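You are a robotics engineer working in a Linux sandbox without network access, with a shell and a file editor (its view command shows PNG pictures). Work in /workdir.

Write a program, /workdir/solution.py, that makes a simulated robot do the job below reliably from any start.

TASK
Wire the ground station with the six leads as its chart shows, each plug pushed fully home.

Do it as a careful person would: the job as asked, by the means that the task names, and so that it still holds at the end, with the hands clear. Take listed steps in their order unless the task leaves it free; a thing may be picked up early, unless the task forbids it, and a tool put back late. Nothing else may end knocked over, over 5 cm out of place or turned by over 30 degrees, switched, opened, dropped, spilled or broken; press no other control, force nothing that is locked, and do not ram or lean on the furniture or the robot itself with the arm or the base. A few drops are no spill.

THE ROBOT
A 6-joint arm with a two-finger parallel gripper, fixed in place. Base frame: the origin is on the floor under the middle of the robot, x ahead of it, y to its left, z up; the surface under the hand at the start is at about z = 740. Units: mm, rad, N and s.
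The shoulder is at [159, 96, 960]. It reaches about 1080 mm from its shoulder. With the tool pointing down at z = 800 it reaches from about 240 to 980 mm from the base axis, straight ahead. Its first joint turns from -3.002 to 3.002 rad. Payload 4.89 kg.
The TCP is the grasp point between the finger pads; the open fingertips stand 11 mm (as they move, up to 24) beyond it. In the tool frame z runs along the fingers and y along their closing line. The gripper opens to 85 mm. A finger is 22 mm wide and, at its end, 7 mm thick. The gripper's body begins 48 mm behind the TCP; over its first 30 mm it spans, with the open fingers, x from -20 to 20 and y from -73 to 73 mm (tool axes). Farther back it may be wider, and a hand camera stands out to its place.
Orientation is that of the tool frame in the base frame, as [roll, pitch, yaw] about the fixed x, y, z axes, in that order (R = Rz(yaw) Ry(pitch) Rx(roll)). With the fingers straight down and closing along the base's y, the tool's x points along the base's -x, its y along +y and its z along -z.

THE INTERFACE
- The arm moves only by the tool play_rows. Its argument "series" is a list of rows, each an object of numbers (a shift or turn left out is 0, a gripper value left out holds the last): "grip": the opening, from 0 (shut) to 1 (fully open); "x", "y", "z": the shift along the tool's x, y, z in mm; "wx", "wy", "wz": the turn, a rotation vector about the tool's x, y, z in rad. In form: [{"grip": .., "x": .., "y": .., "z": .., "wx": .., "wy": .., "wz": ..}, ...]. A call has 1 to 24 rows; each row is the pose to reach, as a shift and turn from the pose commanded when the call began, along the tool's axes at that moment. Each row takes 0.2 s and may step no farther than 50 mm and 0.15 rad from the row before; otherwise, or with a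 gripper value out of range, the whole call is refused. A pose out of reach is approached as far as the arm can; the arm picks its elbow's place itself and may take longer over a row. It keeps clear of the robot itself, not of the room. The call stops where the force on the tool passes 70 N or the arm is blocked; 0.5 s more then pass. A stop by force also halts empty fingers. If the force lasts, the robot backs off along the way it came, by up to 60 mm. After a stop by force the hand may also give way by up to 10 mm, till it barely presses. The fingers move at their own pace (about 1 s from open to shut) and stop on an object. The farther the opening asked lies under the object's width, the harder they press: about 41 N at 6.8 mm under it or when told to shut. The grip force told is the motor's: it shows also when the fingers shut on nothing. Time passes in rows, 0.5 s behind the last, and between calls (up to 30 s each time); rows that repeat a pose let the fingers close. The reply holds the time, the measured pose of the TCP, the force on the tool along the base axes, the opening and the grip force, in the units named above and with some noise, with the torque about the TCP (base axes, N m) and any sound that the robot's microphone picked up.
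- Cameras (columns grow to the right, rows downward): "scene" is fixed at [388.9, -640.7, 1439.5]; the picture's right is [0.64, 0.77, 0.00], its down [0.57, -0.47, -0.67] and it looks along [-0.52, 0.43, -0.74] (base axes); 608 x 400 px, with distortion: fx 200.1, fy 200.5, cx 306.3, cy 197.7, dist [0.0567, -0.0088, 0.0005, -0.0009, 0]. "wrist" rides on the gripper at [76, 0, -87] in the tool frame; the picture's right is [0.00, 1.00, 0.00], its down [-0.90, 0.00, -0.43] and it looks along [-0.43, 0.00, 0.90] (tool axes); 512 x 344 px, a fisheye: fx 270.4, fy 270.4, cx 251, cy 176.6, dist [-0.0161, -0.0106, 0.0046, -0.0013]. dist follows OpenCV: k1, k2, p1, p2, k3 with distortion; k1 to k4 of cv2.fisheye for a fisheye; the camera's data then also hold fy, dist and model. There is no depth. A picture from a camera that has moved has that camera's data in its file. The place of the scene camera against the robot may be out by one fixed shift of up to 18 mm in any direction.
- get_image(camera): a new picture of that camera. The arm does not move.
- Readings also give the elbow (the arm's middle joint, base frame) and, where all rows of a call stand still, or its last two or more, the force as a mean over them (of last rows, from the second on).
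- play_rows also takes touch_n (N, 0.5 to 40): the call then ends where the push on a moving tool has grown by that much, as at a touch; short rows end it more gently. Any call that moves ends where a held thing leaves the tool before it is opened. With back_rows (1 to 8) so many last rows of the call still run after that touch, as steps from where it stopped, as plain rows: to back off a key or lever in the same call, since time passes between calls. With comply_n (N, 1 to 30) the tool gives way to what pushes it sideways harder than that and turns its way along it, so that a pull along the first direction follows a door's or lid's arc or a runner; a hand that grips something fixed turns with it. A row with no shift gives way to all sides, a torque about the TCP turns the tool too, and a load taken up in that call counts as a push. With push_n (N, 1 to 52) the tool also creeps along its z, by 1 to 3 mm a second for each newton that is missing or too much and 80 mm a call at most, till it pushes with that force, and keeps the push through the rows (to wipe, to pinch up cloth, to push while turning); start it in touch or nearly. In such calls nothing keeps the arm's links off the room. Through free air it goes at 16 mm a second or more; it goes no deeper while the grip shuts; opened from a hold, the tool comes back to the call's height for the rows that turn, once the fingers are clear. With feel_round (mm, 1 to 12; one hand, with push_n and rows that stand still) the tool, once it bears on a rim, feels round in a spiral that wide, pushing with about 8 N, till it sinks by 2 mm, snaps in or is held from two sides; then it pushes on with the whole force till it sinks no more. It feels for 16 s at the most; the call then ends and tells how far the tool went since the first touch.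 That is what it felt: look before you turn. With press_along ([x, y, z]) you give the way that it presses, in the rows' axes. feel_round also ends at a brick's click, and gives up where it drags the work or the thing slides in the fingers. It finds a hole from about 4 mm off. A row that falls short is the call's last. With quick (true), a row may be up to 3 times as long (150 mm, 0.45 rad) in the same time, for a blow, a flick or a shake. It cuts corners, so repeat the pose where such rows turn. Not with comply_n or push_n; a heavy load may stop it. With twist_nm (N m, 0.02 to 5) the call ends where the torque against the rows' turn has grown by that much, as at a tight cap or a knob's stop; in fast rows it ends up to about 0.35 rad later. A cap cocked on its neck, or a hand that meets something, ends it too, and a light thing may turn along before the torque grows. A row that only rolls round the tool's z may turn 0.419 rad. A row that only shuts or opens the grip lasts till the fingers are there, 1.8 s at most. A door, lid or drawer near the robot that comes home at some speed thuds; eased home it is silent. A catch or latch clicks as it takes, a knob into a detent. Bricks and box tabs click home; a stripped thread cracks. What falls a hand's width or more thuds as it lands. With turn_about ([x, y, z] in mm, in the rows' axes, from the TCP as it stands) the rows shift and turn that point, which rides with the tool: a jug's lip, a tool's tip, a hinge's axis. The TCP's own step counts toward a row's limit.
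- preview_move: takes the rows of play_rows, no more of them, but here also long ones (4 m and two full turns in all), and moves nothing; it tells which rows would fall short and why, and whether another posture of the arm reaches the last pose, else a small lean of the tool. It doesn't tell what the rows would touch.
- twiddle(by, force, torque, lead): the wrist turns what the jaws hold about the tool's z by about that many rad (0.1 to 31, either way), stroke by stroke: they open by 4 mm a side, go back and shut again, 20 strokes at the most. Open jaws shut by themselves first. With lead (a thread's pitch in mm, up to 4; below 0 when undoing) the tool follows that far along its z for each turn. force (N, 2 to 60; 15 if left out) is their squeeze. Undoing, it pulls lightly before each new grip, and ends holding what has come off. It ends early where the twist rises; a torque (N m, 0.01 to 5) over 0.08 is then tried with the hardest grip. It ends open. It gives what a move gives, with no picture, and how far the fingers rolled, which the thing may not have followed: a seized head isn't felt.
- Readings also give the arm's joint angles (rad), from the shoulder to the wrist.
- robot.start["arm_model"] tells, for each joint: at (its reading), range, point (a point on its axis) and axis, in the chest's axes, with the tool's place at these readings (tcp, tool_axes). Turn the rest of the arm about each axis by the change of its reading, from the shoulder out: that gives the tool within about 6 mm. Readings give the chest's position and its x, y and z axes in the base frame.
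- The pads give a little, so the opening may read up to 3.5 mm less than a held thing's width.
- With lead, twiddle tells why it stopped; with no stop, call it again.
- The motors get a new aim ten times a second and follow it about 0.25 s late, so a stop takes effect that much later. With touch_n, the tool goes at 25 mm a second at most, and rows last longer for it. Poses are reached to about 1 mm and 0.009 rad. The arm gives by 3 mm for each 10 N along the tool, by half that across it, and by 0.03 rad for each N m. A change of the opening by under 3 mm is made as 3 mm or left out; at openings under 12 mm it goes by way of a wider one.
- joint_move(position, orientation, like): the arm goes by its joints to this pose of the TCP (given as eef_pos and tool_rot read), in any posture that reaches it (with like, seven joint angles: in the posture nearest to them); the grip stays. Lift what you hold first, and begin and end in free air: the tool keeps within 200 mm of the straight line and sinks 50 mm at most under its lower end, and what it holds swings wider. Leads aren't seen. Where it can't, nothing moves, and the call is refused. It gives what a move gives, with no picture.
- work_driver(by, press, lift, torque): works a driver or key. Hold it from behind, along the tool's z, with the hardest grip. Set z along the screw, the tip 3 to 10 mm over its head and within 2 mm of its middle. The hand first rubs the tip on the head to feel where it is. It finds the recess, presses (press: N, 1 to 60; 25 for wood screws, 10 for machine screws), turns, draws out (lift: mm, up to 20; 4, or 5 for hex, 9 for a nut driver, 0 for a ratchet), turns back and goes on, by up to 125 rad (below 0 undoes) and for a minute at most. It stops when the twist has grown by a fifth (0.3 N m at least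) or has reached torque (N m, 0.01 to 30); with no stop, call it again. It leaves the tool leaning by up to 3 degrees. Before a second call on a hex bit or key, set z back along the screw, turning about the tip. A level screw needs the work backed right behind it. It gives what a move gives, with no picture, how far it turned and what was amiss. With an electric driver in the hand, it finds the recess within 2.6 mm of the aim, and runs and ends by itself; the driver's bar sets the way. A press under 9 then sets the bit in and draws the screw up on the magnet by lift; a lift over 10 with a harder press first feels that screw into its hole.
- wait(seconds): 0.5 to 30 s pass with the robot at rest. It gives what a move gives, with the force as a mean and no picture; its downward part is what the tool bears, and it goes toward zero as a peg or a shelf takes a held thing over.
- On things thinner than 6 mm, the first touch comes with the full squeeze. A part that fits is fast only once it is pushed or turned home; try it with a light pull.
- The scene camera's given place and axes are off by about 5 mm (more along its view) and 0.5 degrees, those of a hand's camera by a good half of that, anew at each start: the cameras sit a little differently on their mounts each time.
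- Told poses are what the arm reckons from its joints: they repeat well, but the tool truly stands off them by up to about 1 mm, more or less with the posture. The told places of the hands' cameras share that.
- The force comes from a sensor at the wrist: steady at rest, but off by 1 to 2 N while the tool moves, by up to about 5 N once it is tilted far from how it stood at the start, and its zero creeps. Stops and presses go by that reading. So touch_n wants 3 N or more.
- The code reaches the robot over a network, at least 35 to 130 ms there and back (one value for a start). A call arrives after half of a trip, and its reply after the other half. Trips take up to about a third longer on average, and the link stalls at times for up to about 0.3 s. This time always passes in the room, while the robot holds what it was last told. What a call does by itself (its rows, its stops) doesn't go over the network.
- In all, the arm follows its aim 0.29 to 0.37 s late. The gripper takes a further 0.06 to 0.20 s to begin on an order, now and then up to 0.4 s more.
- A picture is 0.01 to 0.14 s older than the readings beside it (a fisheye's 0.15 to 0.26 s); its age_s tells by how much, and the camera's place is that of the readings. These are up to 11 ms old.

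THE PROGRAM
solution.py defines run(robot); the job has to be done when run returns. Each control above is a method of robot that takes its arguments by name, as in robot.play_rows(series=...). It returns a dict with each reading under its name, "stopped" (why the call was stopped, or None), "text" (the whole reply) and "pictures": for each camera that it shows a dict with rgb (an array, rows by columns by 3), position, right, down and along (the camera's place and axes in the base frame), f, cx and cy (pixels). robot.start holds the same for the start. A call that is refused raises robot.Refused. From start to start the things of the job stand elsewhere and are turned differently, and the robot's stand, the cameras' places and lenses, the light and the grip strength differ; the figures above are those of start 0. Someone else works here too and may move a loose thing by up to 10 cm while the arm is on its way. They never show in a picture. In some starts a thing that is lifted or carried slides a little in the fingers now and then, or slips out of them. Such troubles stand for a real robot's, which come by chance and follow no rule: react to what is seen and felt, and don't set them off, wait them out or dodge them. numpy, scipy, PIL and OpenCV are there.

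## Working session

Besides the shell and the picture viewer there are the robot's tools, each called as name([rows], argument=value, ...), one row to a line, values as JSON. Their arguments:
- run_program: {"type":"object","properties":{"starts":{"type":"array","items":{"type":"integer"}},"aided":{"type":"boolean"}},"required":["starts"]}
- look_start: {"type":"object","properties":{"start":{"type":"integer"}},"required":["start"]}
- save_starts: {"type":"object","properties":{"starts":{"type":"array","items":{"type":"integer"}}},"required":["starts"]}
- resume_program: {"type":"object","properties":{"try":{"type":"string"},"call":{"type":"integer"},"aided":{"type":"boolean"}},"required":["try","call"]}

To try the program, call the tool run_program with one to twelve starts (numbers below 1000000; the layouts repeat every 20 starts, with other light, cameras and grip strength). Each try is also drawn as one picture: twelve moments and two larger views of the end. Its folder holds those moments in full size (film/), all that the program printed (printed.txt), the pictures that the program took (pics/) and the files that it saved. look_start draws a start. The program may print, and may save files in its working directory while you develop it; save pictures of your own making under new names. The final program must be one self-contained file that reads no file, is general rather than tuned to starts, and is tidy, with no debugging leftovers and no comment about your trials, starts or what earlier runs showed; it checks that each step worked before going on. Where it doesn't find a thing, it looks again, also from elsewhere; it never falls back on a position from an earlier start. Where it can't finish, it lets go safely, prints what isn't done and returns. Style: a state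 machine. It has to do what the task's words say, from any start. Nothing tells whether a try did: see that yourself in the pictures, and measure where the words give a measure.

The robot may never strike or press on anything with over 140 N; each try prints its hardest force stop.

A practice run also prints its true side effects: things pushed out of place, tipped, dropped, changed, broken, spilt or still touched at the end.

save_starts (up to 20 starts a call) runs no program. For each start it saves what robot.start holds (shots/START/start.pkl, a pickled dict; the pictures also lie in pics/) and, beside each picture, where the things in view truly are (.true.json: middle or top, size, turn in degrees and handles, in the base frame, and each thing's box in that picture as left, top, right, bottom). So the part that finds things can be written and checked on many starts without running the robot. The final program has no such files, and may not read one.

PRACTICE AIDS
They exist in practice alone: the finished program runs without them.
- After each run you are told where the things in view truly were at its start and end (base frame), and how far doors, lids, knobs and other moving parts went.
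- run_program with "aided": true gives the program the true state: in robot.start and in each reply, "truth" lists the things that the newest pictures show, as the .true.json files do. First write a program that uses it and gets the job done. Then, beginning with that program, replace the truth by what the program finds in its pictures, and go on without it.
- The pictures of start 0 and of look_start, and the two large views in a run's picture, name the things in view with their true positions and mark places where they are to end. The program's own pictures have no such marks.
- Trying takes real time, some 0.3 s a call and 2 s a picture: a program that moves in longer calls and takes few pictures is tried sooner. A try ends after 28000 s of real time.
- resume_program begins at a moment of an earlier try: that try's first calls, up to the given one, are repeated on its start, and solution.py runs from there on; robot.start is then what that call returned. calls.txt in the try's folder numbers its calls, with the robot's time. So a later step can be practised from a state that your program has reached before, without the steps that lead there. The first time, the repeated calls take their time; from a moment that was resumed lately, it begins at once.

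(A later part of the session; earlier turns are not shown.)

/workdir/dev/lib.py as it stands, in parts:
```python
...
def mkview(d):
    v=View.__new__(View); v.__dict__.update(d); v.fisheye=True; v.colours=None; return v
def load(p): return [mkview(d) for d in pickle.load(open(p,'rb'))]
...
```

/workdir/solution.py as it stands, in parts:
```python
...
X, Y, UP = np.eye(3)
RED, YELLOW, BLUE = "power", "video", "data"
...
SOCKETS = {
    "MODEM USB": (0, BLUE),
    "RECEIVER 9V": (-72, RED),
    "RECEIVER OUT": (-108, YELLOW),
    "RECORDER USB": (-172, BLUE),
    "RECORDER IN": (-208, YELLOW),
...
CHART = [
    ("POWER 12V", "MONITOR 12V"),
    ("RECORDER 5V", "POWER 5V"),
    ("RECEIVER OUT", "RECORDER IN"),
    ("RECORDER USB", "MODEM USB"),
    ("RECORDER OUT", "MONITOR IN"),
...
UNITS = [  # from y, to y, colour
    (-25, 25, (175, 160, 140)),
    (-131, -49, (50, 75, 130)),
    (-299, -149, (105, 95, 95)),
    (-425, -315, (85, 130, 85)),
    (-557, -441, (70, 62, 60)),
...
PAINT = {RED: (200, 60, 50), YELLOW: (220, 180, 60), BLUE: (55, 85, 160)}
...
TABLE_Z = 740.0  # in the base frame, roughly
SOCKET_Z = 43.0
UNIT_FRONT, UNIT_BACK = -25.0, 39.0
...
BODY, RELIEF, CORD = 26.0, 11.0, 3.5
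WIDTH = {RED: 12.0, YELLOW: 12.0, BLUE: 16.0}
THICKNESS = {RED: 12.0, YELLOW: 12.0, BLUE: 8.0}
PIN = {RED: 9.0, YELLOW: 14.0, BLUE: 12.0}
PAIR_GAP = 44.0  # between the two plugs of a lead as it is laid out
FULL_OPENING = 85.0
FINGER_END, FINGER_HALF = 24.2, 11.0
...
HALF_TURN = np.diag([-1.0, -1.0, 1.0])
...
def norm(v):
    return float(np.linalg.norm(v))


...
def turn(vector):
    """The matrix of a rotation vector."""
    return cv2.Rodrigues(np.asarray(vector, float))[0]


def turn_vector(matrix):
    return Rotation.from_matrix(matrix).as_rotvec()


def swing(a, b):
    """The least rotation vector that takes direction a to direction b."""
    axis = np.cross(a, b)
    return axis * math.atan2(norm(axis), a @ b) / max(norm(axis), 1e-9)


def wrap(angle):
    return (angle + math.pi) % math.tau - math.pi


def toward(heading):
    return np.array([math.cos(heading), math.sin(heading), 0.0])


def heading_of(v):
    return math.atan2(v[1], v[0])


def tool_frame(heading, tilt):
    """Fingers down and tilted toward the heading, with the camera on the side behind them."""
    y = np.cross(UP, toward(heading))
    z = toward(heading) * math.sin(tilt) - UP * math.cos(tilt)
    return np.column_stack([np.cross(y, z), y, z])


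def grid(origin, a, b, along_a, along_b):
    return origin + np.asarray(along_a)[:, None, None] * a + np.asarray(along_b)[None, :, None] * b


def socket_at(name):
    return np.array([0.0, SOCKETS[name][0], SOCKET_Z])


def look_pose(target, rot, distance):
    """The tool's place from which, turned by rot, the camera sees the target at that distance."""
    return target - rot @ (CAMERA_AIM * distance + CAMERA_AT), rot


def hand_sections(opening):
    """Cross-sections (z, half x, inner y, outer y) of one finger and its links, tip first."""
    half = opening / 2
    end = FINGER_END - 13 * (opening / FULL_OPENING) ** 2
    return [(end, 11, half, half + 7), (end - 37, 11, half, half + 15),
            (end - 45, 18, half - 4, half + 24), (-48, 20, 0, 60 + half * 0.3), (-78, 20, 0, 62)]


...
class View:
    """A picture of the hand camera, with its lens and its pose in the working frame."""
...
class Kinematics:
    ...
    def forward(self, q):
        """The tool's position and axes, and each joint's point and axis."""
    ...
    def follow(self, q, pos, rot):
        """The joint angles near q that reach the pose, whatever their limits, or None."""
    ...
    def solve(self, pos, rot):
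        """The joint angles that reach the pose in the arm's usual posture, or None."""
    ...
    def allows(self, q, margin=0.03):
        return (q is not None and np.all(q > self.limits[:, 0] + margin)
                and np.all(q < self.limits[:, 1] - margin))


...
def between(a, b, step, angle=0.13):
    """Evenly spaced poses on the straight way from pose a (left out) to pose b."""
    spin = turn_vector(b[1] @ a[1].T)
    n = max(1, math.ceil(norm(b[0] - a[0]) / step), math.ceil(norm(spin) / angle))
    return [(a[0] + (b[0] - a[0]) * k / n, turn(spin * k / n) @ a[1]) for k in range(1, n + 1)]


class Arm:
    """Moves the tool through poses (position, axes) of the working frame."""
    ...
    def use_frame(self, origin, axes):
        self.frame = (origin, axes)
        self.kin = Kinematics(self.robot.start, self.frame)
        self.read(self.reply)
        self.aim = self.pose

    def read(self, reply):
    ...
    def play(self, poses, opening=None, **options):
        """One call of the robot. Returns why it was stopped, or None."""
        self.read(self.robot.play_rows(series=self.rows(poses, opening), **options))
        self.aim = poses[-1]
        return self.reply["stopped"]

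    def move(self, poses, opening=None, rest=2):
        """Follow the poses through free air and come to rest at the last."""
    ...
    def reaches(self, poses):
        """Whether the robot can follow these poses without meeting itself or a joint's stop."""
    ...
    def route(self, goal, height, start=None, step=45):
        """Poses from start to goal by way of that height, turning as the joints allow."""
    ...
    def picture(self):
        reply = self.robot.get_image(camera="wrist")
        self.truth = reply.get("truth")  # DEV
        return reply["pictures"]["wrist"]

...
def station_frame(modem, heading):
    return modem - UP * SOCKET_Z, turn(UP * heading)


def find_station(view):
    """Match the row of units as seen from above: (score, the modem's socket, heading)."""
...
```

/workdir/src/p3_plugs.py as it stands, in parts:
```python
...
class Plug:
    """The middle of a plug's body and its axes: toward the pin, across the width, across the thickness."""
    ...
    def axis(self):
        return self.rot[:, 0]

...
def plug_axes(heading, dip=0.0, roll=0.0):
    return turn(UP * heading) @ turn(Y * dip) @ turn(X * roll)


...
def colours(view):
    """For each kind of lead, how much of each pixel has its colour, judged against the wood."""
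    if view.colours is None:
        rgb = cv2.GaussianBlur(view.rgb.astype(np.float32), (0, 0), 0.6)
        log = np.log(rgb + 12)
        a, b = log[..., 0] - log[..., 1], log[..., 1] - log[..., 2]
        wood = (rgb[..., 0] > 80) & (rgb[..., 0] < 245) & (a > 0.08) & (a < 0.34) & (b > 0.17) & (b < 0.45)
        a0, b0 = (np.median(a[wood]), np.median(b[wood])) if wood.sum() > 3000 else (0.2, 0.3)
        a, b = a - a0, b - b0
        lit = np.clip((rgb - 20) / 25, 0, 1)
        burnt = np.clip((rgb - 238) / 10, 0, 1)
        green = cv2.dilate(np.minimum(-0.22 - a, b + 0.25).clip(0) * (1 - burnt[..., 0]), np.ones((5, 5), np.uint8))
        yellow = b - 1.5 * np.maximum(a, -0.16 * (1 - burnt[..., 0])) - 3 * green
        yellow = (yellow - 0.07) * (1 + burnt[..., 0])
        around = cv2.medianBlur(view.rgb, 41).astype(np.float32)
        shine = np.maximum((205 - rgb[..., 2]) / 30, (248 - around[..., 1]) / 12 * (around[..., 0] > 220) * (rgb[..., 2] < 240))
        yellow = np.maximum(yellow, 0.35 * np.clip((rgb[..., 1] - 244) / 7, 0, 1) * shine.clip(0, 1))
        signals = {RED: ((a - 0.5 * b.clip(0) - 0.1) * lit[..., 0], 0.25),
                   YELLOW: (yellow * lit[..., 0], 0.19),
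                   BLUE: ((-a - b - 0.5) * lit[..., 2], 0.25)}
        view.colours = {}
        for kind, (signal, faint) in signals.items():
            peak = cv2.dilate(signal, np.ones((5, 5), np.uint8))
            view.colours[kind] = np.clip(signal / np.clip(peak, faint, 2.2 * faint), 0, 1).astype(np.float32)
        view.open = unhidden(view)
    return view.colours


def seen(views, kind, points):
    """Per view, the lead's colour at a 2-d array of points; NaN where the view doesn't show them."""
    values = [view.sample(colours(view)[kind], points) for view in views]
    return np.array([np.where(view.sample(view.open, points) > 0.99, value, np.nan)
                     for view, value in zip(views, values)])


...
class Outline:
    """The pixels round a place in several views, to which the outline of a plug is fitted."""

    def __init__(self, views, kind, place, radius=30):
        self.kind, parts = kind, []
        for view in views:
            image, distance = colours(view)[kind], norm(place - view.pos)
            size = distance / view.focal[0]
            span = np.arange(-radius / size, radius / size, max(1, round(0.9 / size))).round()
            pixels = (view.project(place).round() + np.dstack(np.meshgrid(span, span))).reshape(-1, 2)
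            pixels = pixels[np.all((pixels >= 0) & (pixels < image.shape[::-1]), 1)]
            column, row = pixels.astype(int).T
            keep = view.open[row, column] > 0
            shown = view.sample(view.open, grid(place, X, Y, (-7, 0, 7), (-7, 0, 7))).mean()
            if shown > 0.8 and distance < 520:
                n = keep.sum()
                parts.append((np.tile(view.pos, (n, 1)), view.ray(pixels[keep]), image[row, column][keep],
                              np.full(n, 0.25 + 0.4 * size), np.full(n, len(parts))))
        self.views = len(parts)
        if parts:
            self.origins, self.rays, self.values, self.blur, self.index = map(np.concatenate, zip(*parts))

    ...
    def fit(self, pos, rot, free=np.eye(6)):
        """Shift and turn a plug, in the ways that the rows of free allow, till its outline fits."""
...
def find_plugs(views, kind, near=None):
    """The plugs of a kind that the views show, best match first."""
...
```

View /workdir/view/a.png

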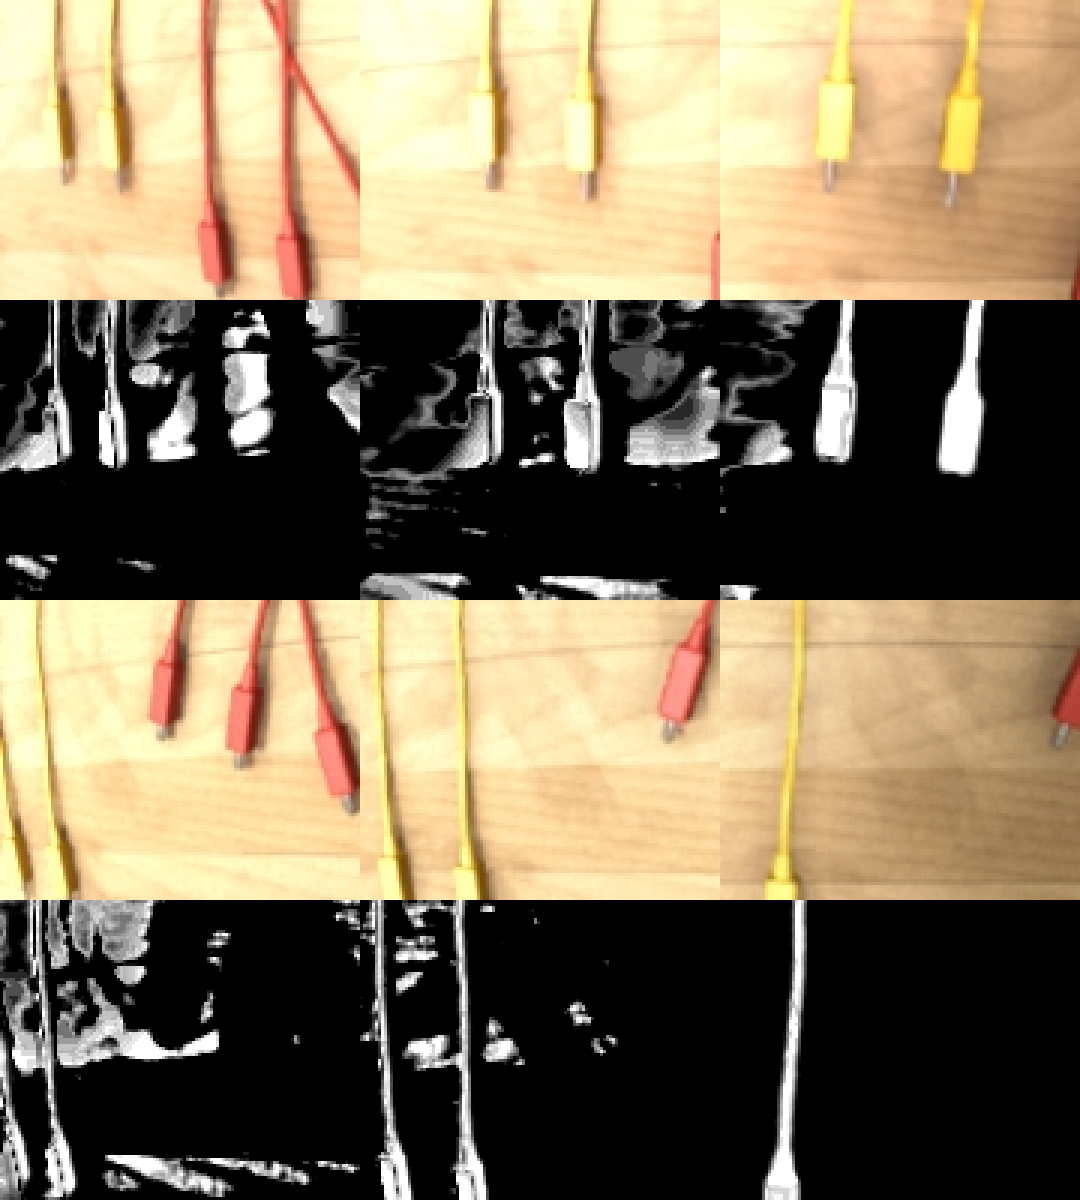

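```bash
cd /workdir; python3 - <<'E'
s=open('src/p3_plugs.py').read()
s=s.replace('''shine = np.maximum((205 - rgb[..., 2]) / 30, (248 - around[..., 1]) / 12 * (around[..., 0] > 220) * (rgb[..., 2] < 240))''','''shine = np.maximum((185 - rgb[..., 2]) / 25, (243 - around[..., 1]) / 8 * (around[..., 0] > 220) * (rgb[..., 2] < 240))''')
s=s.replace("np.clip((rgb[..., 1] - 244) / 7, 0, 1)","np.clip((rgb[..., 1] - 248) / 4, 0, 1)")
s=s.replace('''    def __init__(self, views, kind, place, radius=30):''','''    def __init__(self, views, kind, place, in_hand=False):''')
s=s.replace("np.arange(-radius / size, radius / size, max(1, round(0.9 / size)))","np.arange(-30 / size, 30 / size, 1 if in_hand else max(1, round(0.9 / size)))")
s=s.replace("keep = view.open[row, column] > 0","keep = (view.open[row, column] > 0) | in_hand")
s=s.replace("if shown > 0.8 and distance < 520:","if in_hand or shown > 0.8 and distance < 520:")
open('src/p3_plugs.py','w').write(s)
E
cat > src/p4_plan.py <<'E'
# ---------------------------------------------------------------- planning

FIXTURES = [  # boxes (low corner, high corner) that the hand keeps out of
    ((-900, -1500, -100), (900, 900, 0)),                                  # table
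    ((-38, -572, 0), (52, 38, 7)),                                         # board
    ((UNIT_FRONT, UNITS[-1][0], 0), (UNIT_BACK, UNITS[0][1], SOCKET_Z)),   # units
    ((40, -128, 0), (78, 10, 120)),                                        # aerials
    ((35, -560, 0), (72, -438, 118)),                                      # screen
    ((80, -540, 0), (400, 10, 100)),                                       # chart
    ((105, -540, 0), (400, 10, 200)),
    ((135, -540, 0), (400, 10, 300)),
    ((330, -1500, 0), (900, 900, 900)),                                    # wall
]
PICK_GAP = 16.0  # the fingers open this much wider than the plug
LIFT = 50.0


def hand_points(opening):
    """Points of the hand in the tool frame, each with the room that it needs."""
    points = []
    for (z0, x0, in0, out0), (z1, x1, in1, out1) in itertools.pairwise(hand_sections(opening)):
        for f in (0, 0.25, 0.5, 0.75):
            z, x, inner, outer = z0 + (z1 - z0) * f, x0 + (x1 - x0) * f, in0 + (in1 - in0) * f, out0 + (out1 - out0) * f
            room = 0.5 + min(5, 0.12 * (FINGER_END - z))
            points += [(x * a, y * b, z, room) for a in (-1, 0, 1) for b in (-1, 1)
                       for y in np.linspace(inner, outer, 2 if z > -15 else 4)]
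    points += [(0, 0, z, 46) for z in range(-110, -220, -25)]
    points += [(0, 0, -242, 66), (82, 0, -100, 30), (55, 0, -112, 16)]
    points += [(-48, y, z, 14) for y in (-12, 12) for z in (-82, -108)]
    return np.array(points)


def clearance(points, room, boxes):
    low, high = boxes[:, 0, None], boxes[:, 1, None]
    outside = np.maximum(low - points, points - high)
    return (np.linalg.norm(outside.clip(0), axis=-1) + outside.max(-1).clip(None, 0)).min(0) - room


@dataclass
class Grasp:
    """A pose of the tool on a plug, and the plug as it then sits in the tool frame."""
    pose: tuple
    held: Plug
    width: float
    cost: float


def tool_for(held, pos, rot):
    """The tool's pose that puts the held plug at pos, turned by rot."""
    tool = rot @ held.rot.T
    return pos - tool @ held.pos, tool


def upright(lean):
    """The axes of a plug that points down, held by a tool that points toward the heading lean."""
    return plug_axes(lean + math.pi, math.pi / 2)


def over_socket(held, name, rot, height):
    """The tool's pose with the tip of the held plug's pin at that height over the socket."""
    return tool_for(held, socket_at(name) + UP * (height + PIN[held.kind] + BODY / 2), rot)


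def approach_of(pose):
    """The way in to a grasp: a pose to look from, one just over the plug, and the grasp."""
    pos, rot = pose
    return [(pos - rot[:, 2] * 50 + UP * 28, rot), (pos - rot[:, 2] * 8 + UP * 14, rot), pose]


def withdrawal(pose):
    pos, rot = pose
    return [(pos - rot[:, 2] * 45 + UP * 12, rot), (pos - rot[:, 2] * 80 + UP * 60, rot)]


def make_grasp(plug, slope, skew, camera_ahead, raised=0.0):
    """Fingers at that slope to the plug, from behind it; the plug turns by skew as they shut."""
    dip = math.asin(np.clip(-plug.axis[2], -1, 1))
    rot = plug_axes(heading_of(plug.axis), dip) @ turn(UP * skew)
    on_edge = plug.kind == BLUE and abs(plug.rot[:, 1] @ rot[:, 2]) > 0.8
    tool = rot @ turn(Y * (slope - math.pi / 2)) @ np.diag([1.0, -1, -1])
    if slope < math.pi / 2:
        corner, back = -FINGER_HALF, 4 + 2 * FINGER_HALF * math.sin(slope) - BODY / 2
    else:
        corner, back = FINGER_HALF, BODY / 2 - 2 * FINGER_HALF * math.sin(slope) - 4
    pos = plug.pos - rot[:, 0] * back - rot[:, 2] * 5 - tool @ [corner, 0, FINGER_END]
    lowest = pos[2] + tool[2, 2] * FINGER_END - abs(tool[2, 0]) * FINGER_HALF - abs(tool[2, 1]) * 20
    pos = pos + rot[:, 2] * max(0, 1.3 + raised - lowest) / max(rot[2, 2], 0.5)
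    if not camera_ahead:
        tool = tool @ HALF_TURN
    held = Plug(plug.kind, (plug.pos - pos) @ tool, tool.T @ rot)
    cost = abs(slope - 0.8) * 4 + abs(skew) * 5 + 3 * (not camera_ahead) + raised * 0.4
    return Grasp((pos, tool), held, THICKNESS[plug.kind] if on_edge else WIDTH[plug.kind], cost)


def carry_path(held, start, name, lean, way):
    """Tip the plug's pin down and only then swing the hand round it, so that the cord stays off the hand."""
    rot = start[1] @ held.rot
    tip_down = swing(rot[:, 0], -UP)
    left = upright(lean) @ (turn(tip_down) @ rot).T
    swing_round = (math.atan2(left[1, 0], left[0, 0]) * way) % math.tau * way
    if abs(swing_round) > 1.25 * math.pi:
        return None, None
    first = start[0] + start[1] @ held.pos
    last = socket_at(name) + (-60, 0, 30 + PIN[held.kind] + BODY / 2)
    n = max(20, math.ceil(11 + 8 * abs(swing_round)), math.ceil(norm(last - first) / 14))
    poses = []
    for f in np.arange(1, n + 1) / n:
        r = turn(UP * swing_round * max(0, (f - 0.2) / 0.8)) @ turn(tip_down * min(1, f / 0.55)) @ rot
        poses += between(poses[-1] if poses else start, tool_for(held, first + (last - first) * f, r), 45, 0.148)
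    return poses + between(poses[-1], over_socket(held, name, upright(lean), 20), 25), swing_round


class Planner:
    """Chooses grasps and paths that keep the hand and wrist clear of the station."""

    def __init__(self, arm, plugged, views, plugs):
        self.arm, self.views, self.plugs = arm, views, plugs
        standing = [(socket_at(name) - (8, 9, 0), socket_at(name) + (8, 9, BODY + RELIEF)) for name in plugged]
        self.boxes = np.array(FIXTURES + standing, float)

    def hand_fits(self, poses, opening):
        hand = hand_points(opening)
        return all(clearance(hand[:, :3] @ rot.T + pos, hand[:, 3], self.boxes).min() >= 0 for pos, rot in poses)

    def arm_fits(self, poses):
        """Whether the joints can follow the poses, with the wrist clear."""
        kin = self.arm.kin
        q = kin.solve(*poses[0])
        for pose in poses:
            q = q if q is None else kin.follow(q, *pose)
            if not kin.allows(q) or clearance(kin.forward(q)[2][3:5], 66, self.boxes).min() < 0:
                return False
        return True

    def robot_agrees(self, poses):
        way = self.arm.route(poses[0], TRAVEL_Z)
        return way is not None and self.arm.reaches(way[::3] + poses)

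    def in_the_way(self, plug, grasp):
        """How much of other leads lies where the fingers come down and shut."""
        pos, rot = grasp.pose[0] + grasp.pose[1] @ grasp.held.pos, grasp.pose[1] @ grasp.held.rot
        side = np.arange(grasp.width / 2 + 3.5, (grasp.width + PICK_GAP) / 2 + 9, 1.5)
        points = grid(pos, rot[:, 0], rot[:, 1], np.arange(-17, 9, 2.0), np.r_[-side, side])
        points[..., 2] = CORD / 2
        cover = sum(np.ma.masked_invalid(seen(self.views, kind, points)).min(0).filled(0).mean() for kind in PAINT)
        near = sum(np.linalg.norm(points - other.pos, axis=-1).min() < 11 for other in self.plugs
                   if norm(other.pos - plug.pos) > 8)
        return float(cover + near)

    def grasps(self, plug, slopes):
        """The grasps with room for the hand, best first."""
        found = []
        for slope, skew, ahead in itertools.product(slopes, (0, 0.07, -0.07, 0.15, -0.15, 0.28, -0.28), (True, False)):
            grasp = make_grasp(plug, slope, skew, ahead)
            if self.hand_fits(approach_of(grasp.pose), grasp.width + PICK_GAP):
                clutter = self.in_the_way(plug, grasp)
                if clutter > 0.04:
                    grasp = make_grasp(plug, slope, skew, ahead, CORD - 0.7)
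                grasp.cost += 12 * clutter
                if self.arm_fits(approach_of(grasp.pose)):
                    found.append(grasp)
        return sorted(found, key=lambda grasp: grasp.cost)

    def carries(self, grasp, start, name):
        """(cost, path, lean) for the ways to take a held plug from start to its socket, best first."""
        if grasp.held.kind != BLUE:
            leans = (0, 0.2, -0.2, 0.4, -0.4, 0.7, -0.7, 1.0, -1.0)
        else:
            leans = (0,) if grasp.width == WIDTH[BLUE] else (math.pi / 2, -math.pi / 2)
        options = []
        for lean in leans:
            down = [over_socket(grasp.held, name, upright(lean), height) for height in (0, -PIN[grasp.held.kind])]
            if self.hand_fits(down + withdrawal(down[-1]), grasp.width + 9):
                for way in (1, -1):
                    path, swing_round = carry_path(grasp.held, start, name, lean, way)
                    if path:
                        options.append((0.5 * abs(swing_round) + 0.8 * lean ** 2, path, lean, down))
        for cost, path, lean, down in sorted(options, key=lambda option: option[0]):
            if self.hand_fits(path[::2], grasp.width) and self.arm_fits([start] + path[::3] + down):
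                yield cost, path + down[:1], lean

    def direct(self, plug, name):
        """(cost, grasp, lean) to pick the plug up and plug it in at one go, or None."""
        previews = 0
        for grasp in self.grasps(plug, np.radians([35, 40, 46, 52, 58, 65, 72]))[:40]:
            lifted = (grasp.pose[0] + UP * LIFT, grasp.pose[1])
            for cost, path, lean in itertools.islice(self.carries(grasp, lifted, name), 2):
                if self.robot_agrees(approach_of(grasp.pose) * 2 + [lifted] + path[::4] + path[-1:]):
                    return grasp.cost + cost, grasp, lean
                previews += 1
                if previews > 24:
                    return None
        return None

    def restage(self, plug, name, anchor):
        """(grasp, tool pose) to lay the plug down where it can be picked up for its socket, or None."""
        spots = []
        for x, dy, heading in itertools.product((-110, -150, -190), np.arange(-160, 161, 40), np.arange(-8, 8) * math.pi / 8):
            centre = anchor if anchor is not None else plug.pos
            spot = Plug(plug.kind, np.array([x, min(centre[1] + dy, -10), THICKNESS[plug.kind] / 2]), plug_axes(heading))
            cost = norm(spot.pos - plug.pos) / 60 + abs(wrap(heading - heading_of(plug.axis))) * 1.5
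            if anchor is not None:
                away = (spot.pos - anchor) * (1, 1, 0)
                cost += abs(norm(away) - 190) / 20 + 3 * abs(wrap(heading - heading_of(away)))
            spots.append((cost, spot))
        spots = [(cost + 15 * self.crowding(spot, plug), spot) for cost, spot in sorted(spots, key=lambda s: s[0])[:80]]
        grasps = self.grasps(plug, np.radians([46, 60, 75, 89, 105, 120]))
        grasps.sort(key=lambda grasp: grasp.cost + 6 * (1 + grasp.pose[1][2, 2]))
        for _, spot in sorted(spots, key=lambda s: s[0])[:25]:
            if norm(spot.pos - plug.pos) < 20 and spot.axis @ plug.axis > 0.95:
                continue
            ideal = [make_grasp(spot, 0.85, 0, True)]
            if not any(self.hand_fits(approach_of(g.pose), 30) and self.arm_fits(approach_of(g.pose))
                       and self.robot_agrees(approach_of(g.pose)) for g in ideal):
                continue
            for grasp in grasps[:12]:
                path = lay_path(grasp.held, grasp.pose, spot)
                if (self.hand_fits(path, grasp.width + 8) and self.arm_fits([grasp.pose] + path[::2])
                        and self.robot_agrees(approach_of(grasp.pose) + path)):
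                    return grasp, spot
        return None

    def crowding(self, spot, plug):
        """How much of other leads lies round a spot."""
        points = grid(spot.pos * (1, 1, 0.4), spot.axis, spot.rot[:, 1], np.arange(-40, 30, 3.0), np.arange(-24, 25, 3.0))
        own = np.linalg.norm(points - plug.pos, axis=-1) < 22
        return float(sum((np.ma.masked_invalid(seen(self.views, kind, points)).min(0).filled(0) * ~own).mean()
                         for kind in PAINT))


def lay_path(held, start, spot):
    """From the tool's pose at start, over to where the held plug lies just above the spot."""
    pos, rot = tool_for(held, spot.pos, spot.rot)
    lowest = pos[2] + rot[2, 2] * FINGER_END - abs(rot[2, 0]) * FINGER_HALF
    end = (pos + UP * max(0.5, 1.8 - lowest), rot)
    corners = [start, (start[0] + UP * 25, start[1]), (end[0] + UP * 30, rot), end]
    return [pose for a, b in itertools.pairwise(corners) for pose in between(a, b, 18, 0.11)]


E
cat > src/p5_job.py <<'E'
# ---------------------------------------------------------------- the job

TRAVEL_Z = 190.0
SURVEY = [(-110, -10), (-150, -160), (-100, -310), (-150, -460), (-110, -610)]


def pair_cost(a, b, known):
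    """How unlike two ends of one lead that lies loose these plugs are."""
    gap = (b.pos - a.pos) @ plug_axes(heading_of(a.axis + b.axis))
    laid_out = ((abs(gap[1]) - PAIR_GAP) / 10) ** 2 + (gap[0] / 10) ** 2 + (norm(a.axis - b.axis) / 0.25) ** 2
    as_before = [(norm(a.pos - p.pos) + norm(b.pos - q.pos)) / 12 for pair in known for p, q in (pair, pair[::-1])]
    return min([math.log1p(laid_out) * 2] + as_before)


def pairings(plugs, count):
    """All ways to pick that many pairs from the plugs."""
    if count == 0:
        yield []
    elif len(plugs) >= 2 * count:
        for other in plugs[1:]:
            for rest in pairings([p for p in plugs[1:] if p is not other], count - 1):
                yield [(plugs[0], other)] + rest
        yield from pairings(plugs[1:], count)


class Job:
    """The state machine: each state is a method that returns the next state, or None at the end."""

    def __init__(self, robot):
        self.robot, self.arm = robot, Arm(robot)
        self.plugged = set()
        self.pairs = {kind: [] for kind in PAINT}
        self.tries = dict.fromkeys(SOCKETS, 0)
        self.searches = 0
        self.saved = 0  # DEV

    def log(self, *a):  # DEV
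        print("%.0f" % self.arm.reply["time"], *a, flush=True)  # DEV

    def save(self, tag, views, **more):  # DEV
        self.saved += 1  # DEV
        pickle.dump(([{k: x for k, x in v.__dict__.items() if k not in ("colours", "open")} for v in views], set(self.plugged), more), open("v%03d_%s.pkl" % (self.saved, tag), "wb"))  # DEV

    def run(self):
        state = self.locate
        while state:
            try:
                state = state()
            except Blocked as reason:
                print("A move was stopped:", reason)
                state = self.back_off

    # ---- helpers

    def go(self, goal, height, opening=None):
        """Travel to the goal if the arm can; tells whether it did."""
        way = self.arm.route(goal, height)
        if way is None or not self.arm.reaches(way):
            return False
        self.arm.move(way, opening)
        return True

    def look_at(self, x, y, distance=310, tilts=(-0.08, 0.1, 0.3, -0.3)):
        for tilt in tilts:
            if self.go(look_pose(np.array([x, y, 0.0]), tool_frame(0, tilt), distance), TRAVEL_Z, FULL_OPENING):
                return [self.arm.view()]
        return []

    def open_links(self, kind):
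        """The links of a kind with no plug in yet, and those with one."""
        links = [link for link in CHART if SOCKETS[link[0]][1] == kind]
        return [[link for link in links if len(self.plugged & set(link)) == n] for n in (0, 1)]

    # ---- states

    def locate(self):
        """Find the station from above, first where the scene camera suggests, then all round."""
        arm = self.arm
        arm.use_frame(np.zeros(3), np.eye(3))
        bearing = heading_of(self.robot.start["eef_pos"])
        score, modem, heading = find_station(View(self.robot.start["pictures"]["scene"], arm.frame), toward(bearing) * 550)
        places = [modem - toward(heading + math.pi / 2) * 260] if score > 0.4 else []
        places += [toward(bearing + change) * 750 for change in (0, 0.5, -0.5, 1.0, -1.0)]
        for place in places[self.searches:]:
            self.searches += 1
            side = heading_of(place)
            goal = (toward(side) * np.clip(norm(place[:2]) - 20, 560, 700) + UP * (TABLE_Z + 410), tool_frame(side, -0.15))
            if self.go(goal, goal[0][2], FULL_OPENING):
                score, modem, heading = find_station(arm.view(), place)
                self.log("station", round(score, 2))  # DEV
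                if score > 0.5:
                    arm.use_frame(*station_frame(modem, heading))
                    return self.calibrate
        return self.finish

    def calibrate(self):
        """Look at the sockets from many sides, to fix both the station and the camera's mount."""
        pictures = []
        for y, tilts, roll, distance in ((-100, (-0.35, -0.1, 0.1), 0, 200), (-400, (-0.35, -0.1, 0.1), 0, 200),
                                         (-400, (0.55, 0.4), 0, 240), (-120, (0.55, 0.4), 0, 240),
                                         (-150, (0.4,), 1.4, 230), (-250, (0.7, 0.55), 2.6, 220)):
            poses = (look_pose(np.array([0, y, SOCKET_Z]), tool_frame(0, tilt) @ turn(UP * roll), distance) for tilt in tilts)
            if any(self.go(pose, 0) for pose in poses):
                pictures.append(self.arm.picture())
        result = calibrate(pictures, self.arm.frame) if len(pictures) > 2 else None
        if result is None:
            return self.locate
        frame, self.arm.mount = result
        self.arm.use_frame(*frame)
        return self.survey

    def survey(self):
        places = SURVEY if self.arm.pose[0][1] > -300 else SURVEY[::-1]
        self.views = [view for place in places for view in self.look_at(*place)]
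        self.save("survey", self.views)  # DEV
        self.robot.get_image(camera="scene")  # DEV
        return self.choose

    def choose(self):
        """Pick the next plug and its socket: a lead that is half in comes first."""
        todo = [link for link in CHART if not self.plugged >= set(link) and max(self.tries[name] for name in link) < 5]
        if not todo:
            return self.finish
        link = max(todo, key=lambda link: len(self.plugged & set(link)))
        kind = SOCKETS[link[0]][1]
        free, half = self.open_links(kind)
        found = [p for p in find_plugs(self.views, kind)
                 if all(norm(p.pos - socket_at(name) - UP * BODY / 2) > 16 for name in self.plugged)]
        self.log(link, found)  # DEV
        plugs = found[:2 * len(free) + len(half)]
        count = min(len(free), len(plugs) // 2)
        pairs = min(pairings(plugs, count), key=lambda pairs: sum(pair_cost(*pair, self.pairs[kind]) for pair in pairs))
        names = [name for name in link if name not in self.plugged]
        if len(names) == 1:
            ends = [p for p in plugs if not any(p is q for pair in pairs for q in pair)]
            anchor = socket_at(next(name for name in link if name in self.plugged))
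        else:
            pairs.sort(key=lambda pair: pair[0].pos[1] + pair[1].pos[1])
            rank = sorted(free, key=lambda link: sum(SOCKETS[name][0] for name in link)).index(link)
            ends, anchor = list(pairs[min(rank, len(pairs) - 1)]) if pairs else [], None
        self.pairs[kind] = [pair for pair in pairs if not any(pair[0] is end for end in ends)]
        if not ends:
            self.tries[names[0]] += 1
            return self.survey
        middle = np.mean([end.pos[1] for end in ends])
        self.socket = names[0] if kind == BLUE else min(names, key=lambda name: abs(SOCKETS[name][0] - middle))
        self.tries[self.socket] += 1
        self.planner = Planner(self.arm, self.plugged, self.views, found)
        plans = [(plan, end) for end in ends if (plan := self.planner.direct(end, self.socket))]
        if plans:
            def cost(option):
                (cost, grasp, _), end = option
                side = np.sign(self.arm.kin.solve(*grasp.pose)[5])
                return cost - 0.6 * side * np.sign(end.pos[1] - middle)
            (_, self.grasp, self.lean), self.plug = min(plans, key=cost)
            self.spot = None
        else:
            self.plug = ends[0]
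            plan = self.planner.restage(self.plug, self.socket, anchor)
            if plan is None:
                self.log("no plan")  # DEV
                return self.survey
            self.grasp, self.spot = plan
        self.log(" ->", self.socket, self.plug, "spot", self.spot, "held", self.grasp.held, "cost %.1f" % self.grasp.cost, "q6 %.2f" % self.arm.kin.solve(*self.grasp.pose)[5], "lean", self.spot or self.lean)  # DEV
        return self.approach

    def approach(self):
        """Look at the plug from close by and follow it if it lies a little off."""
        arm, plug, grasp = self.arm, self.plug, self.grasp
        if not self.go(approach_of(grasp.pose)[0], TRAVEL_Z, grasp.width + PICK_GAP):
            return self.survey
        view = arm.view()
        self.save("near", [view], plug=plug.__dict__)  # DEV
        outline = Outline([view], plug.kind, plug.pos)
        if outline.views:
            now = outline.fit(plug.pos, plug.rot, np.eye(6)[[0, 1, 5]])
            self.log("  near", now, (now.pos - plug.pos).round(1))  # DEV
            if now.match < 0.55 or norm(now.pos - plug.pos) > 7:
                return self.survey
            change = now.rot @ plug.rot.T
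            grasp.pose = (now.pos + change @ (grasp.pose[0] - plug.pos), change @ grasp.pose[1])
        return self.grip

    def grip(self):
        arm, grasp = self.arm, self.grasp
        _, over, pose = approach_of(grasp.pose)
        arm.move(between(arm.aim, over, 20) + between(over, pose, 7))
        self.log("  down", arm.force.round(1), (arm.pose[0] - pose[0]).round(1))  # DEV
        arm.move([pose], 0, rest=1)
        self.log("  shut", arm.opening, arm.force.round(1))  # DEV
        if abs(arm.opening - grasp.width) > 1.5:
            self.save("miss", [arm.view()])  # DEV
            return self.let_go
        if self.spot is not None:
            return self.lay_down
        arm.move(between(pose, (pose[0] + UP * LIFT, pose[1]), 18))
        self.in_hand("lifted")
        return self.carry

    def in_hand(self, tag):
        held, (pos, rot) = self.grasp.held, self.arm.pose
        view = self.arm.view()
        self.save(tag, [view], held=held.__dict__)  # DEV
        outline = Outline([view], held.kind, pos + rot @ held.pos, True)
        axes = rot @ held.rot
        free = np.array([np.r_[axes[:, 0], 0, 0, 0], np.r_[axes[:, 1], 0, 0, 0], np.r_[axes[:, 2], 0, 0, 0], np.r_[0, 0, 0, axes[:, 1]]])
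        now = outline.fit(pos + rot @ held.pos, axes, free)
        self.log("  ", tag, self.arm.opening, ((now.pos - pos - rot @ held.pos) @ axes).round(1), "pitch %.0f" % math.degrees(turn_vector(axes.T @ now.rot)[1]), "m%.2f" % now.match)  # DEV

    def carry(self):
        arm = self.arm
        options = [o for o in self.planner.carries(self.grasp, arm.aim, self.socket) if o[2] == self.lean]
        if not options:
            self.log("no carry")  # DEV
            return self.let_go
        path = options[0][1]
        arm.move(path[:-1])
        self.robot.get_image(camera="scene")  # DEV
        self.in_hand("hover")
        if abs(arm.opening - self.grasp.width) > 1.5:
            return self.let_go
        return self.insert

    def insert(self):
        arm, held = self.arm, self.grasp.held
        rot = upright(self.lean)

        def at(height):
            return over_socket(held, self.socket, rot, height)

        def report(tag):  # DEV
            self.log("  ", tag, (arm.pose[0] - at(0)[0]).round(1), arm.force.round(1), arm.reply.get("heard"), (arm.reply["stopped"] or "")[:20])  # DEV

        arm.aim = arm.pose
        arm.move(between(arm.aim, at(5), 8))
        arm.aim = arm.pose
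        arm.play(between(arm.aim, at(-PIN[held.kind] - 6), 1.2), touch_n=5)
        report("touch")  # DEV
        heard = "snap" in str(arm.reply.get("heard"))
        if not heard:
            arm.aim = arm.pose
            arm.play([arm.aim] * 4, push_n=22, feel_round=4, press_along=(-UP @ arm.pose[1]).tolist())
            report("feel")  # DEV
            heard = "snap" in str(arm.reply.get("heard"))
        arm.aim = arm.pose
        if not heard:
            arm.play(between(arm.aim, (arm.aim[0] - UP * 14, arm.aim[1]), 2) + [(arm.aim[0] - UP * 14, arm.aim[1])] * 2)
            report("push")  # DEV
            heard = "snap" in str(arm.reply.get("heard"))
            arm.play([arm.pose] * 3)
        if heard:
            self.plugged.add(self.socket)
            return self.release
        self.save("fail", [arm.view()])  # DEV
        arm.play(between(arm.aim, at(25), 4))
        arm.move(between(arm.aim, (arm.aim[0] - X * 90, arm.aim[1]), 20))
        return self.let_go

    def release(self):
        arm = self.arm
        arm.play([arm.aim] * 2, self.grasp.width + 9)
        self.log("  open", (arm.pose[0] - arm.aim[0]).round(1), arm.force.round(1))  # DEV
        arm.aim = arm.pose
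        first, second = withdrawal(arm.aim)
        arm.move(between(arm.aim, first, 15) + between(first, second, 25), rest=0)
        return self.survey

    def lay_down(self):
        self.arm.move(lay_path(self.grasp.held, self.arm.aim, self.spot))
        return self.let_go

    def let_go(self):
        arm = self.arm
        arm.play([arm.aim] * 2, self.grasp.width + PICK_GAP)
        arm.move(between(arm.aim, (arm.aim[0] + UP * 40 - arm.aim[1][:, 2] * 30, arm.aim[1]), 15), rest=0)
        return self.survey

    def back_off(self):
        arm = self.arm
        self.blocks = getattr(self, "blocks", 0) + 1
        if self.blocks > 6:
            return None
        arm.play([arm.aim] * 2, max(arm.opening, 30))
        arm.play(between(arm.aim, (arm.aim[0] + UP * 60 - arm.aim[1][:, 2] * 30, arm.aim[1]), 15))
        return self.survey

    def finish(self):
        missing = [name for name in SOCKETS if name not in self.plugged]
        print("Not plugged in: " + ", ".join(missing) if missing else "All six leads are plugged in.")
        return None


def run(robot):
    Job(robot).run()
E
cat > dev/build.sh <<'E'
#!/bin/bash
cd /workdir
if [ "$1" = final ]; then cat src/p*.py | grep -v '# DEV$' | cat -s > /tmp/s.py; python3 dev/tidy.py /tmp/s.py > solution.py; else cat src/p*.py > solution.py; fi
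python3 -m py_compile solution.py && wc -l solution.py
E
chmod +x dev/build.sh; dev/build.sh
cat >> dev/lib.py <<'E'
class FakeRobot:
    class Refused(Exception): pass
    def __init__(s,start): s.start=pickle.load(open(f'/workdir/shots/{start%20}/start.pkl','rb'))
    def preview_move(s,series): return {'text':'every row is in reach'}
def loadv(p):
    d,plugged,more=pickle.load(open(p,'rb')); return [mkview(x) for x in d],plugged,more
E
cat > dev/t14.py <<'E'
exec(open('/workdir/dev/lib.py').read())
for s in (24,34,22):
    V=load(f'runs/013_start{s}/views.pkl'); j=Job(FakeRobot(s)); j.arm.use_frame(*V[0].frame); j.views=V
    for l in CHART[:3]:
        t=time.time(); j.choose(); print('t',time.time()-t); j.plugged|=set(l)
E
python3 dev/t14.py
```

```text
1164 solution.py
0 ('POWER 12V', 'MONITOR 12V') [p(-104.3 -3.9 6.0 h9 t-0 r0 m0.90), p(-97.5 -47.3 6.0 h9 t-0 r0 m0.89), p(-141.2 -279.9 6.0 h-1 t-0 r0 m0.87), p(-141.5 -324.1 6.0 h-1 t-0 r0 m0.86), p(-92.6 -368.7 6.0 h-31 t-0 r0 m0.84), p(-114.9 -406.5 6.0 h-31 t-0 r0 m0.83)]
0  -> POWER 12V p(-92.6 -368.7 6.0 h-31 t-0 r0 m0.84) spot None held p(-2.8 -0.0 25.6 h-0 t-44 r-0 m0.00) cost 0.8 q6 3.00 lean -0.4
t 3.9336771965026855
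0 ('RECORDER 5V', 'POWER 5V') [p(-104.3 -3.9 6.0 h9 t-0 r0 m0.90), p(-97.5 -47.3 6.0 h9 t-0 r0 m0.89), p(-141.2 -279.9 6.0 h-1 t-0 r0 m0.87), p(-141.5 -324.1 6.0 h-1 t-0 r0 m0.86), p(-92.6 -368.7 6.0 h-31 t-0 r0 m0.84), p(-114.9 -406.5 6.0 h-31 t-0 r0 m0.83)]
0  -> RECORDER 5V p(-141.2 -279.9 6.0 h-1 t-0 r0 m0.87) spot None held p(-2.8 0.0 25.6 h-0 t-44 r0 m0.00) cost 0.3 q6 2.65 lean -0.4
t 3.8597686290740967
0 ('RECEIVER OUT', 'RECORDER IN') [v(-71.6 -276.0 6.0 h1 t-0 r0 m0.90), v(-71.3 -320.0 6.0 h1 t-0 r0 m0.89), v(-150.5 -512.9 6.0 h-27 t-0 r0 m0.87), v(-171.9 -551.5 6.0 h-27 t-0 r0 m0.75)]
0  -> RECORDER IN v(-71.6 -276.0 6.0 h1 t-0 r0 m0.90) spot None held v(-2.8 0.0 25.6 h-0 t-44 r-0 m0.00) cost 0.0 q6 2.73 lean -0.4
t 2.7846791744232178
0 ('POWER 12V', 'MONITOR 12V') [p(-124.1 23.1 6.0 h12 t-0 r0 m0.94), p(-115.9 -20.3 6.0 h11 t-0 r0 m0.92), p(-98.2 -404.3 6.0 h-8 t-0 r0 m0.90), p(-103.9 -448.1 6.0 h-8 t-0 r0 m0.89), p(-94.3 -303.5 6.0 h-24 t-0 r0 m0.89), p(-98.8 -349.1 6.0 h-20 t-0 r0 m0.88)]
0  -> POWER 12V p(-98.2 -404.3 6.0 h-8 t-0 r0 m0.90) spot None held p(-2.8 0.0 25.6 h-0 t-44 r0 m0.00) cost 0.0 q6 2.54 lean -0.4
t 2.877570390701294
0 ('RECORDER 5V', 'POWER 5V') [p(-124.1 23.1 6.0 h12 t-0 r0 m0.94), p(-115.9 -20.3 6.0 h11 t-0 r0 m0.92), p(-98.2 -404.3 6.0 h-8 t-0 r0 m0.90), p(-103.9 -448.1 6.0 h-8 t-0 r0 m0.89), p(-94.3 -303.5 6.0 h-24 t-0 r0 m0.89), p(-98.8 -349.1 6.0 h-20 t-0 r0 m0.88)]
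0  -> POWER 5V p(-98.2 -404.3 6.0 h-8 t-0 r0 m0.90) spot None held p(-2.8 0.0 25.6 h-0 t-44 r0 m0.00) cost 0.0 q6 2.54 lean -0.4
t 2.8379523754119873
0 ('RECEIVER OUT', 'RECORDER IN') [v(-122.2 -185.9 6.0 h24 t-0 r0 m0.94), v(-100.4 -539.5 6.0 h-30 t-0 r0 m0.93), v(-121.5 -578.1 6.0 h-29 t-0 r0 m0.91), v(-103.5 -225.9 6.0 h24 t-0 r0 m0.90)]
0  -> RECORDER IN v(-122.2 -185.9 6.0 h24 t-0 r0 m0.94) spot None held v(-2.8 -0.0 25.6 h-0 t-44 r-0 m0.00) cost 0.0 q6 2.25 lean -0.4
t 2.78694748878479
0 ('POWER 12V', 'MONITOR 12V') [p(-124.6 27.9 6.0 h-9 t-0 r0 m0.93), p(-132.4 -15.6 6.0 h-10 t-0 r0 m0.92), p(-71.1 -308.4 6.0 h13 t-0 r0 m0.92), p(-61.6 -351.7 6.0 h12 t-0 r0 m0.90), p(-161.9 -423.8 6.0 h34 t-0 r0 m0.86), p(-179.9 -391.8 6.0 h31 t-0 r0 m0.76)]
0  -> POWER 12V p(-161.9 -423.8 6.0 h34 t-0 r0 m0.86) spot None held p(-2.8 -0.0 25.6 h0 t-44 r0 m0.00) cost 0.0 q6 2.07 lean -0.4
t 2.6887760162353516
0 ('RECORDER 5V', 'POWER 5V') [p(-124.6 27.9 6.0 h-9 t-0 r0 m0.93), p(-132.4 -15.6 6.0 h-10 t-0 r0 m0.92), p(-71.1 -308.4 6.0 h13 t-0 r0 m0.92), p(-61.6 -351.7 6.0 h12 t-0 r0 m0.90), p(-161.9 -423.8 6.0 h34 t-0 r0 m0.86), p(-179.9 -391.8 6.0 h31 t-0 r0 m0.76)]
0  -> POWER 5V p(-71.1 -308.4 6.0 h13 t-0 r0 m0.92) spot None held p(-2.8 0.0 25.6 h-0 t-44 r-0 m0.00) cost 0.0 q6 2.80 lean -0.4
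t 2.7279698848724365
0 ('RECEIVER OUT', 'RECORDER IN') [v(-119.1 -526.3 6.0 h-23 t-0 r0 m0.93), v(-99.9 -224.7 6.0 h22 t-0 r0 m0.91), v(-84.2 -265.8 6.0 h21 t-0 r0 m0.89), v(-133.4 -568.2 6.0 h-22 t-0 r0 m0.88)]
0  -> RECORDER IN v(-99.9 -224.7 6.0 h22 t-0 r0 m0.91) spot None held v(-2.8 -0.0 25.6 h0 t-44 r-0 m0.00) cost 0.0 q6 2.75 lean -0.4
t 2.403317451477051
```

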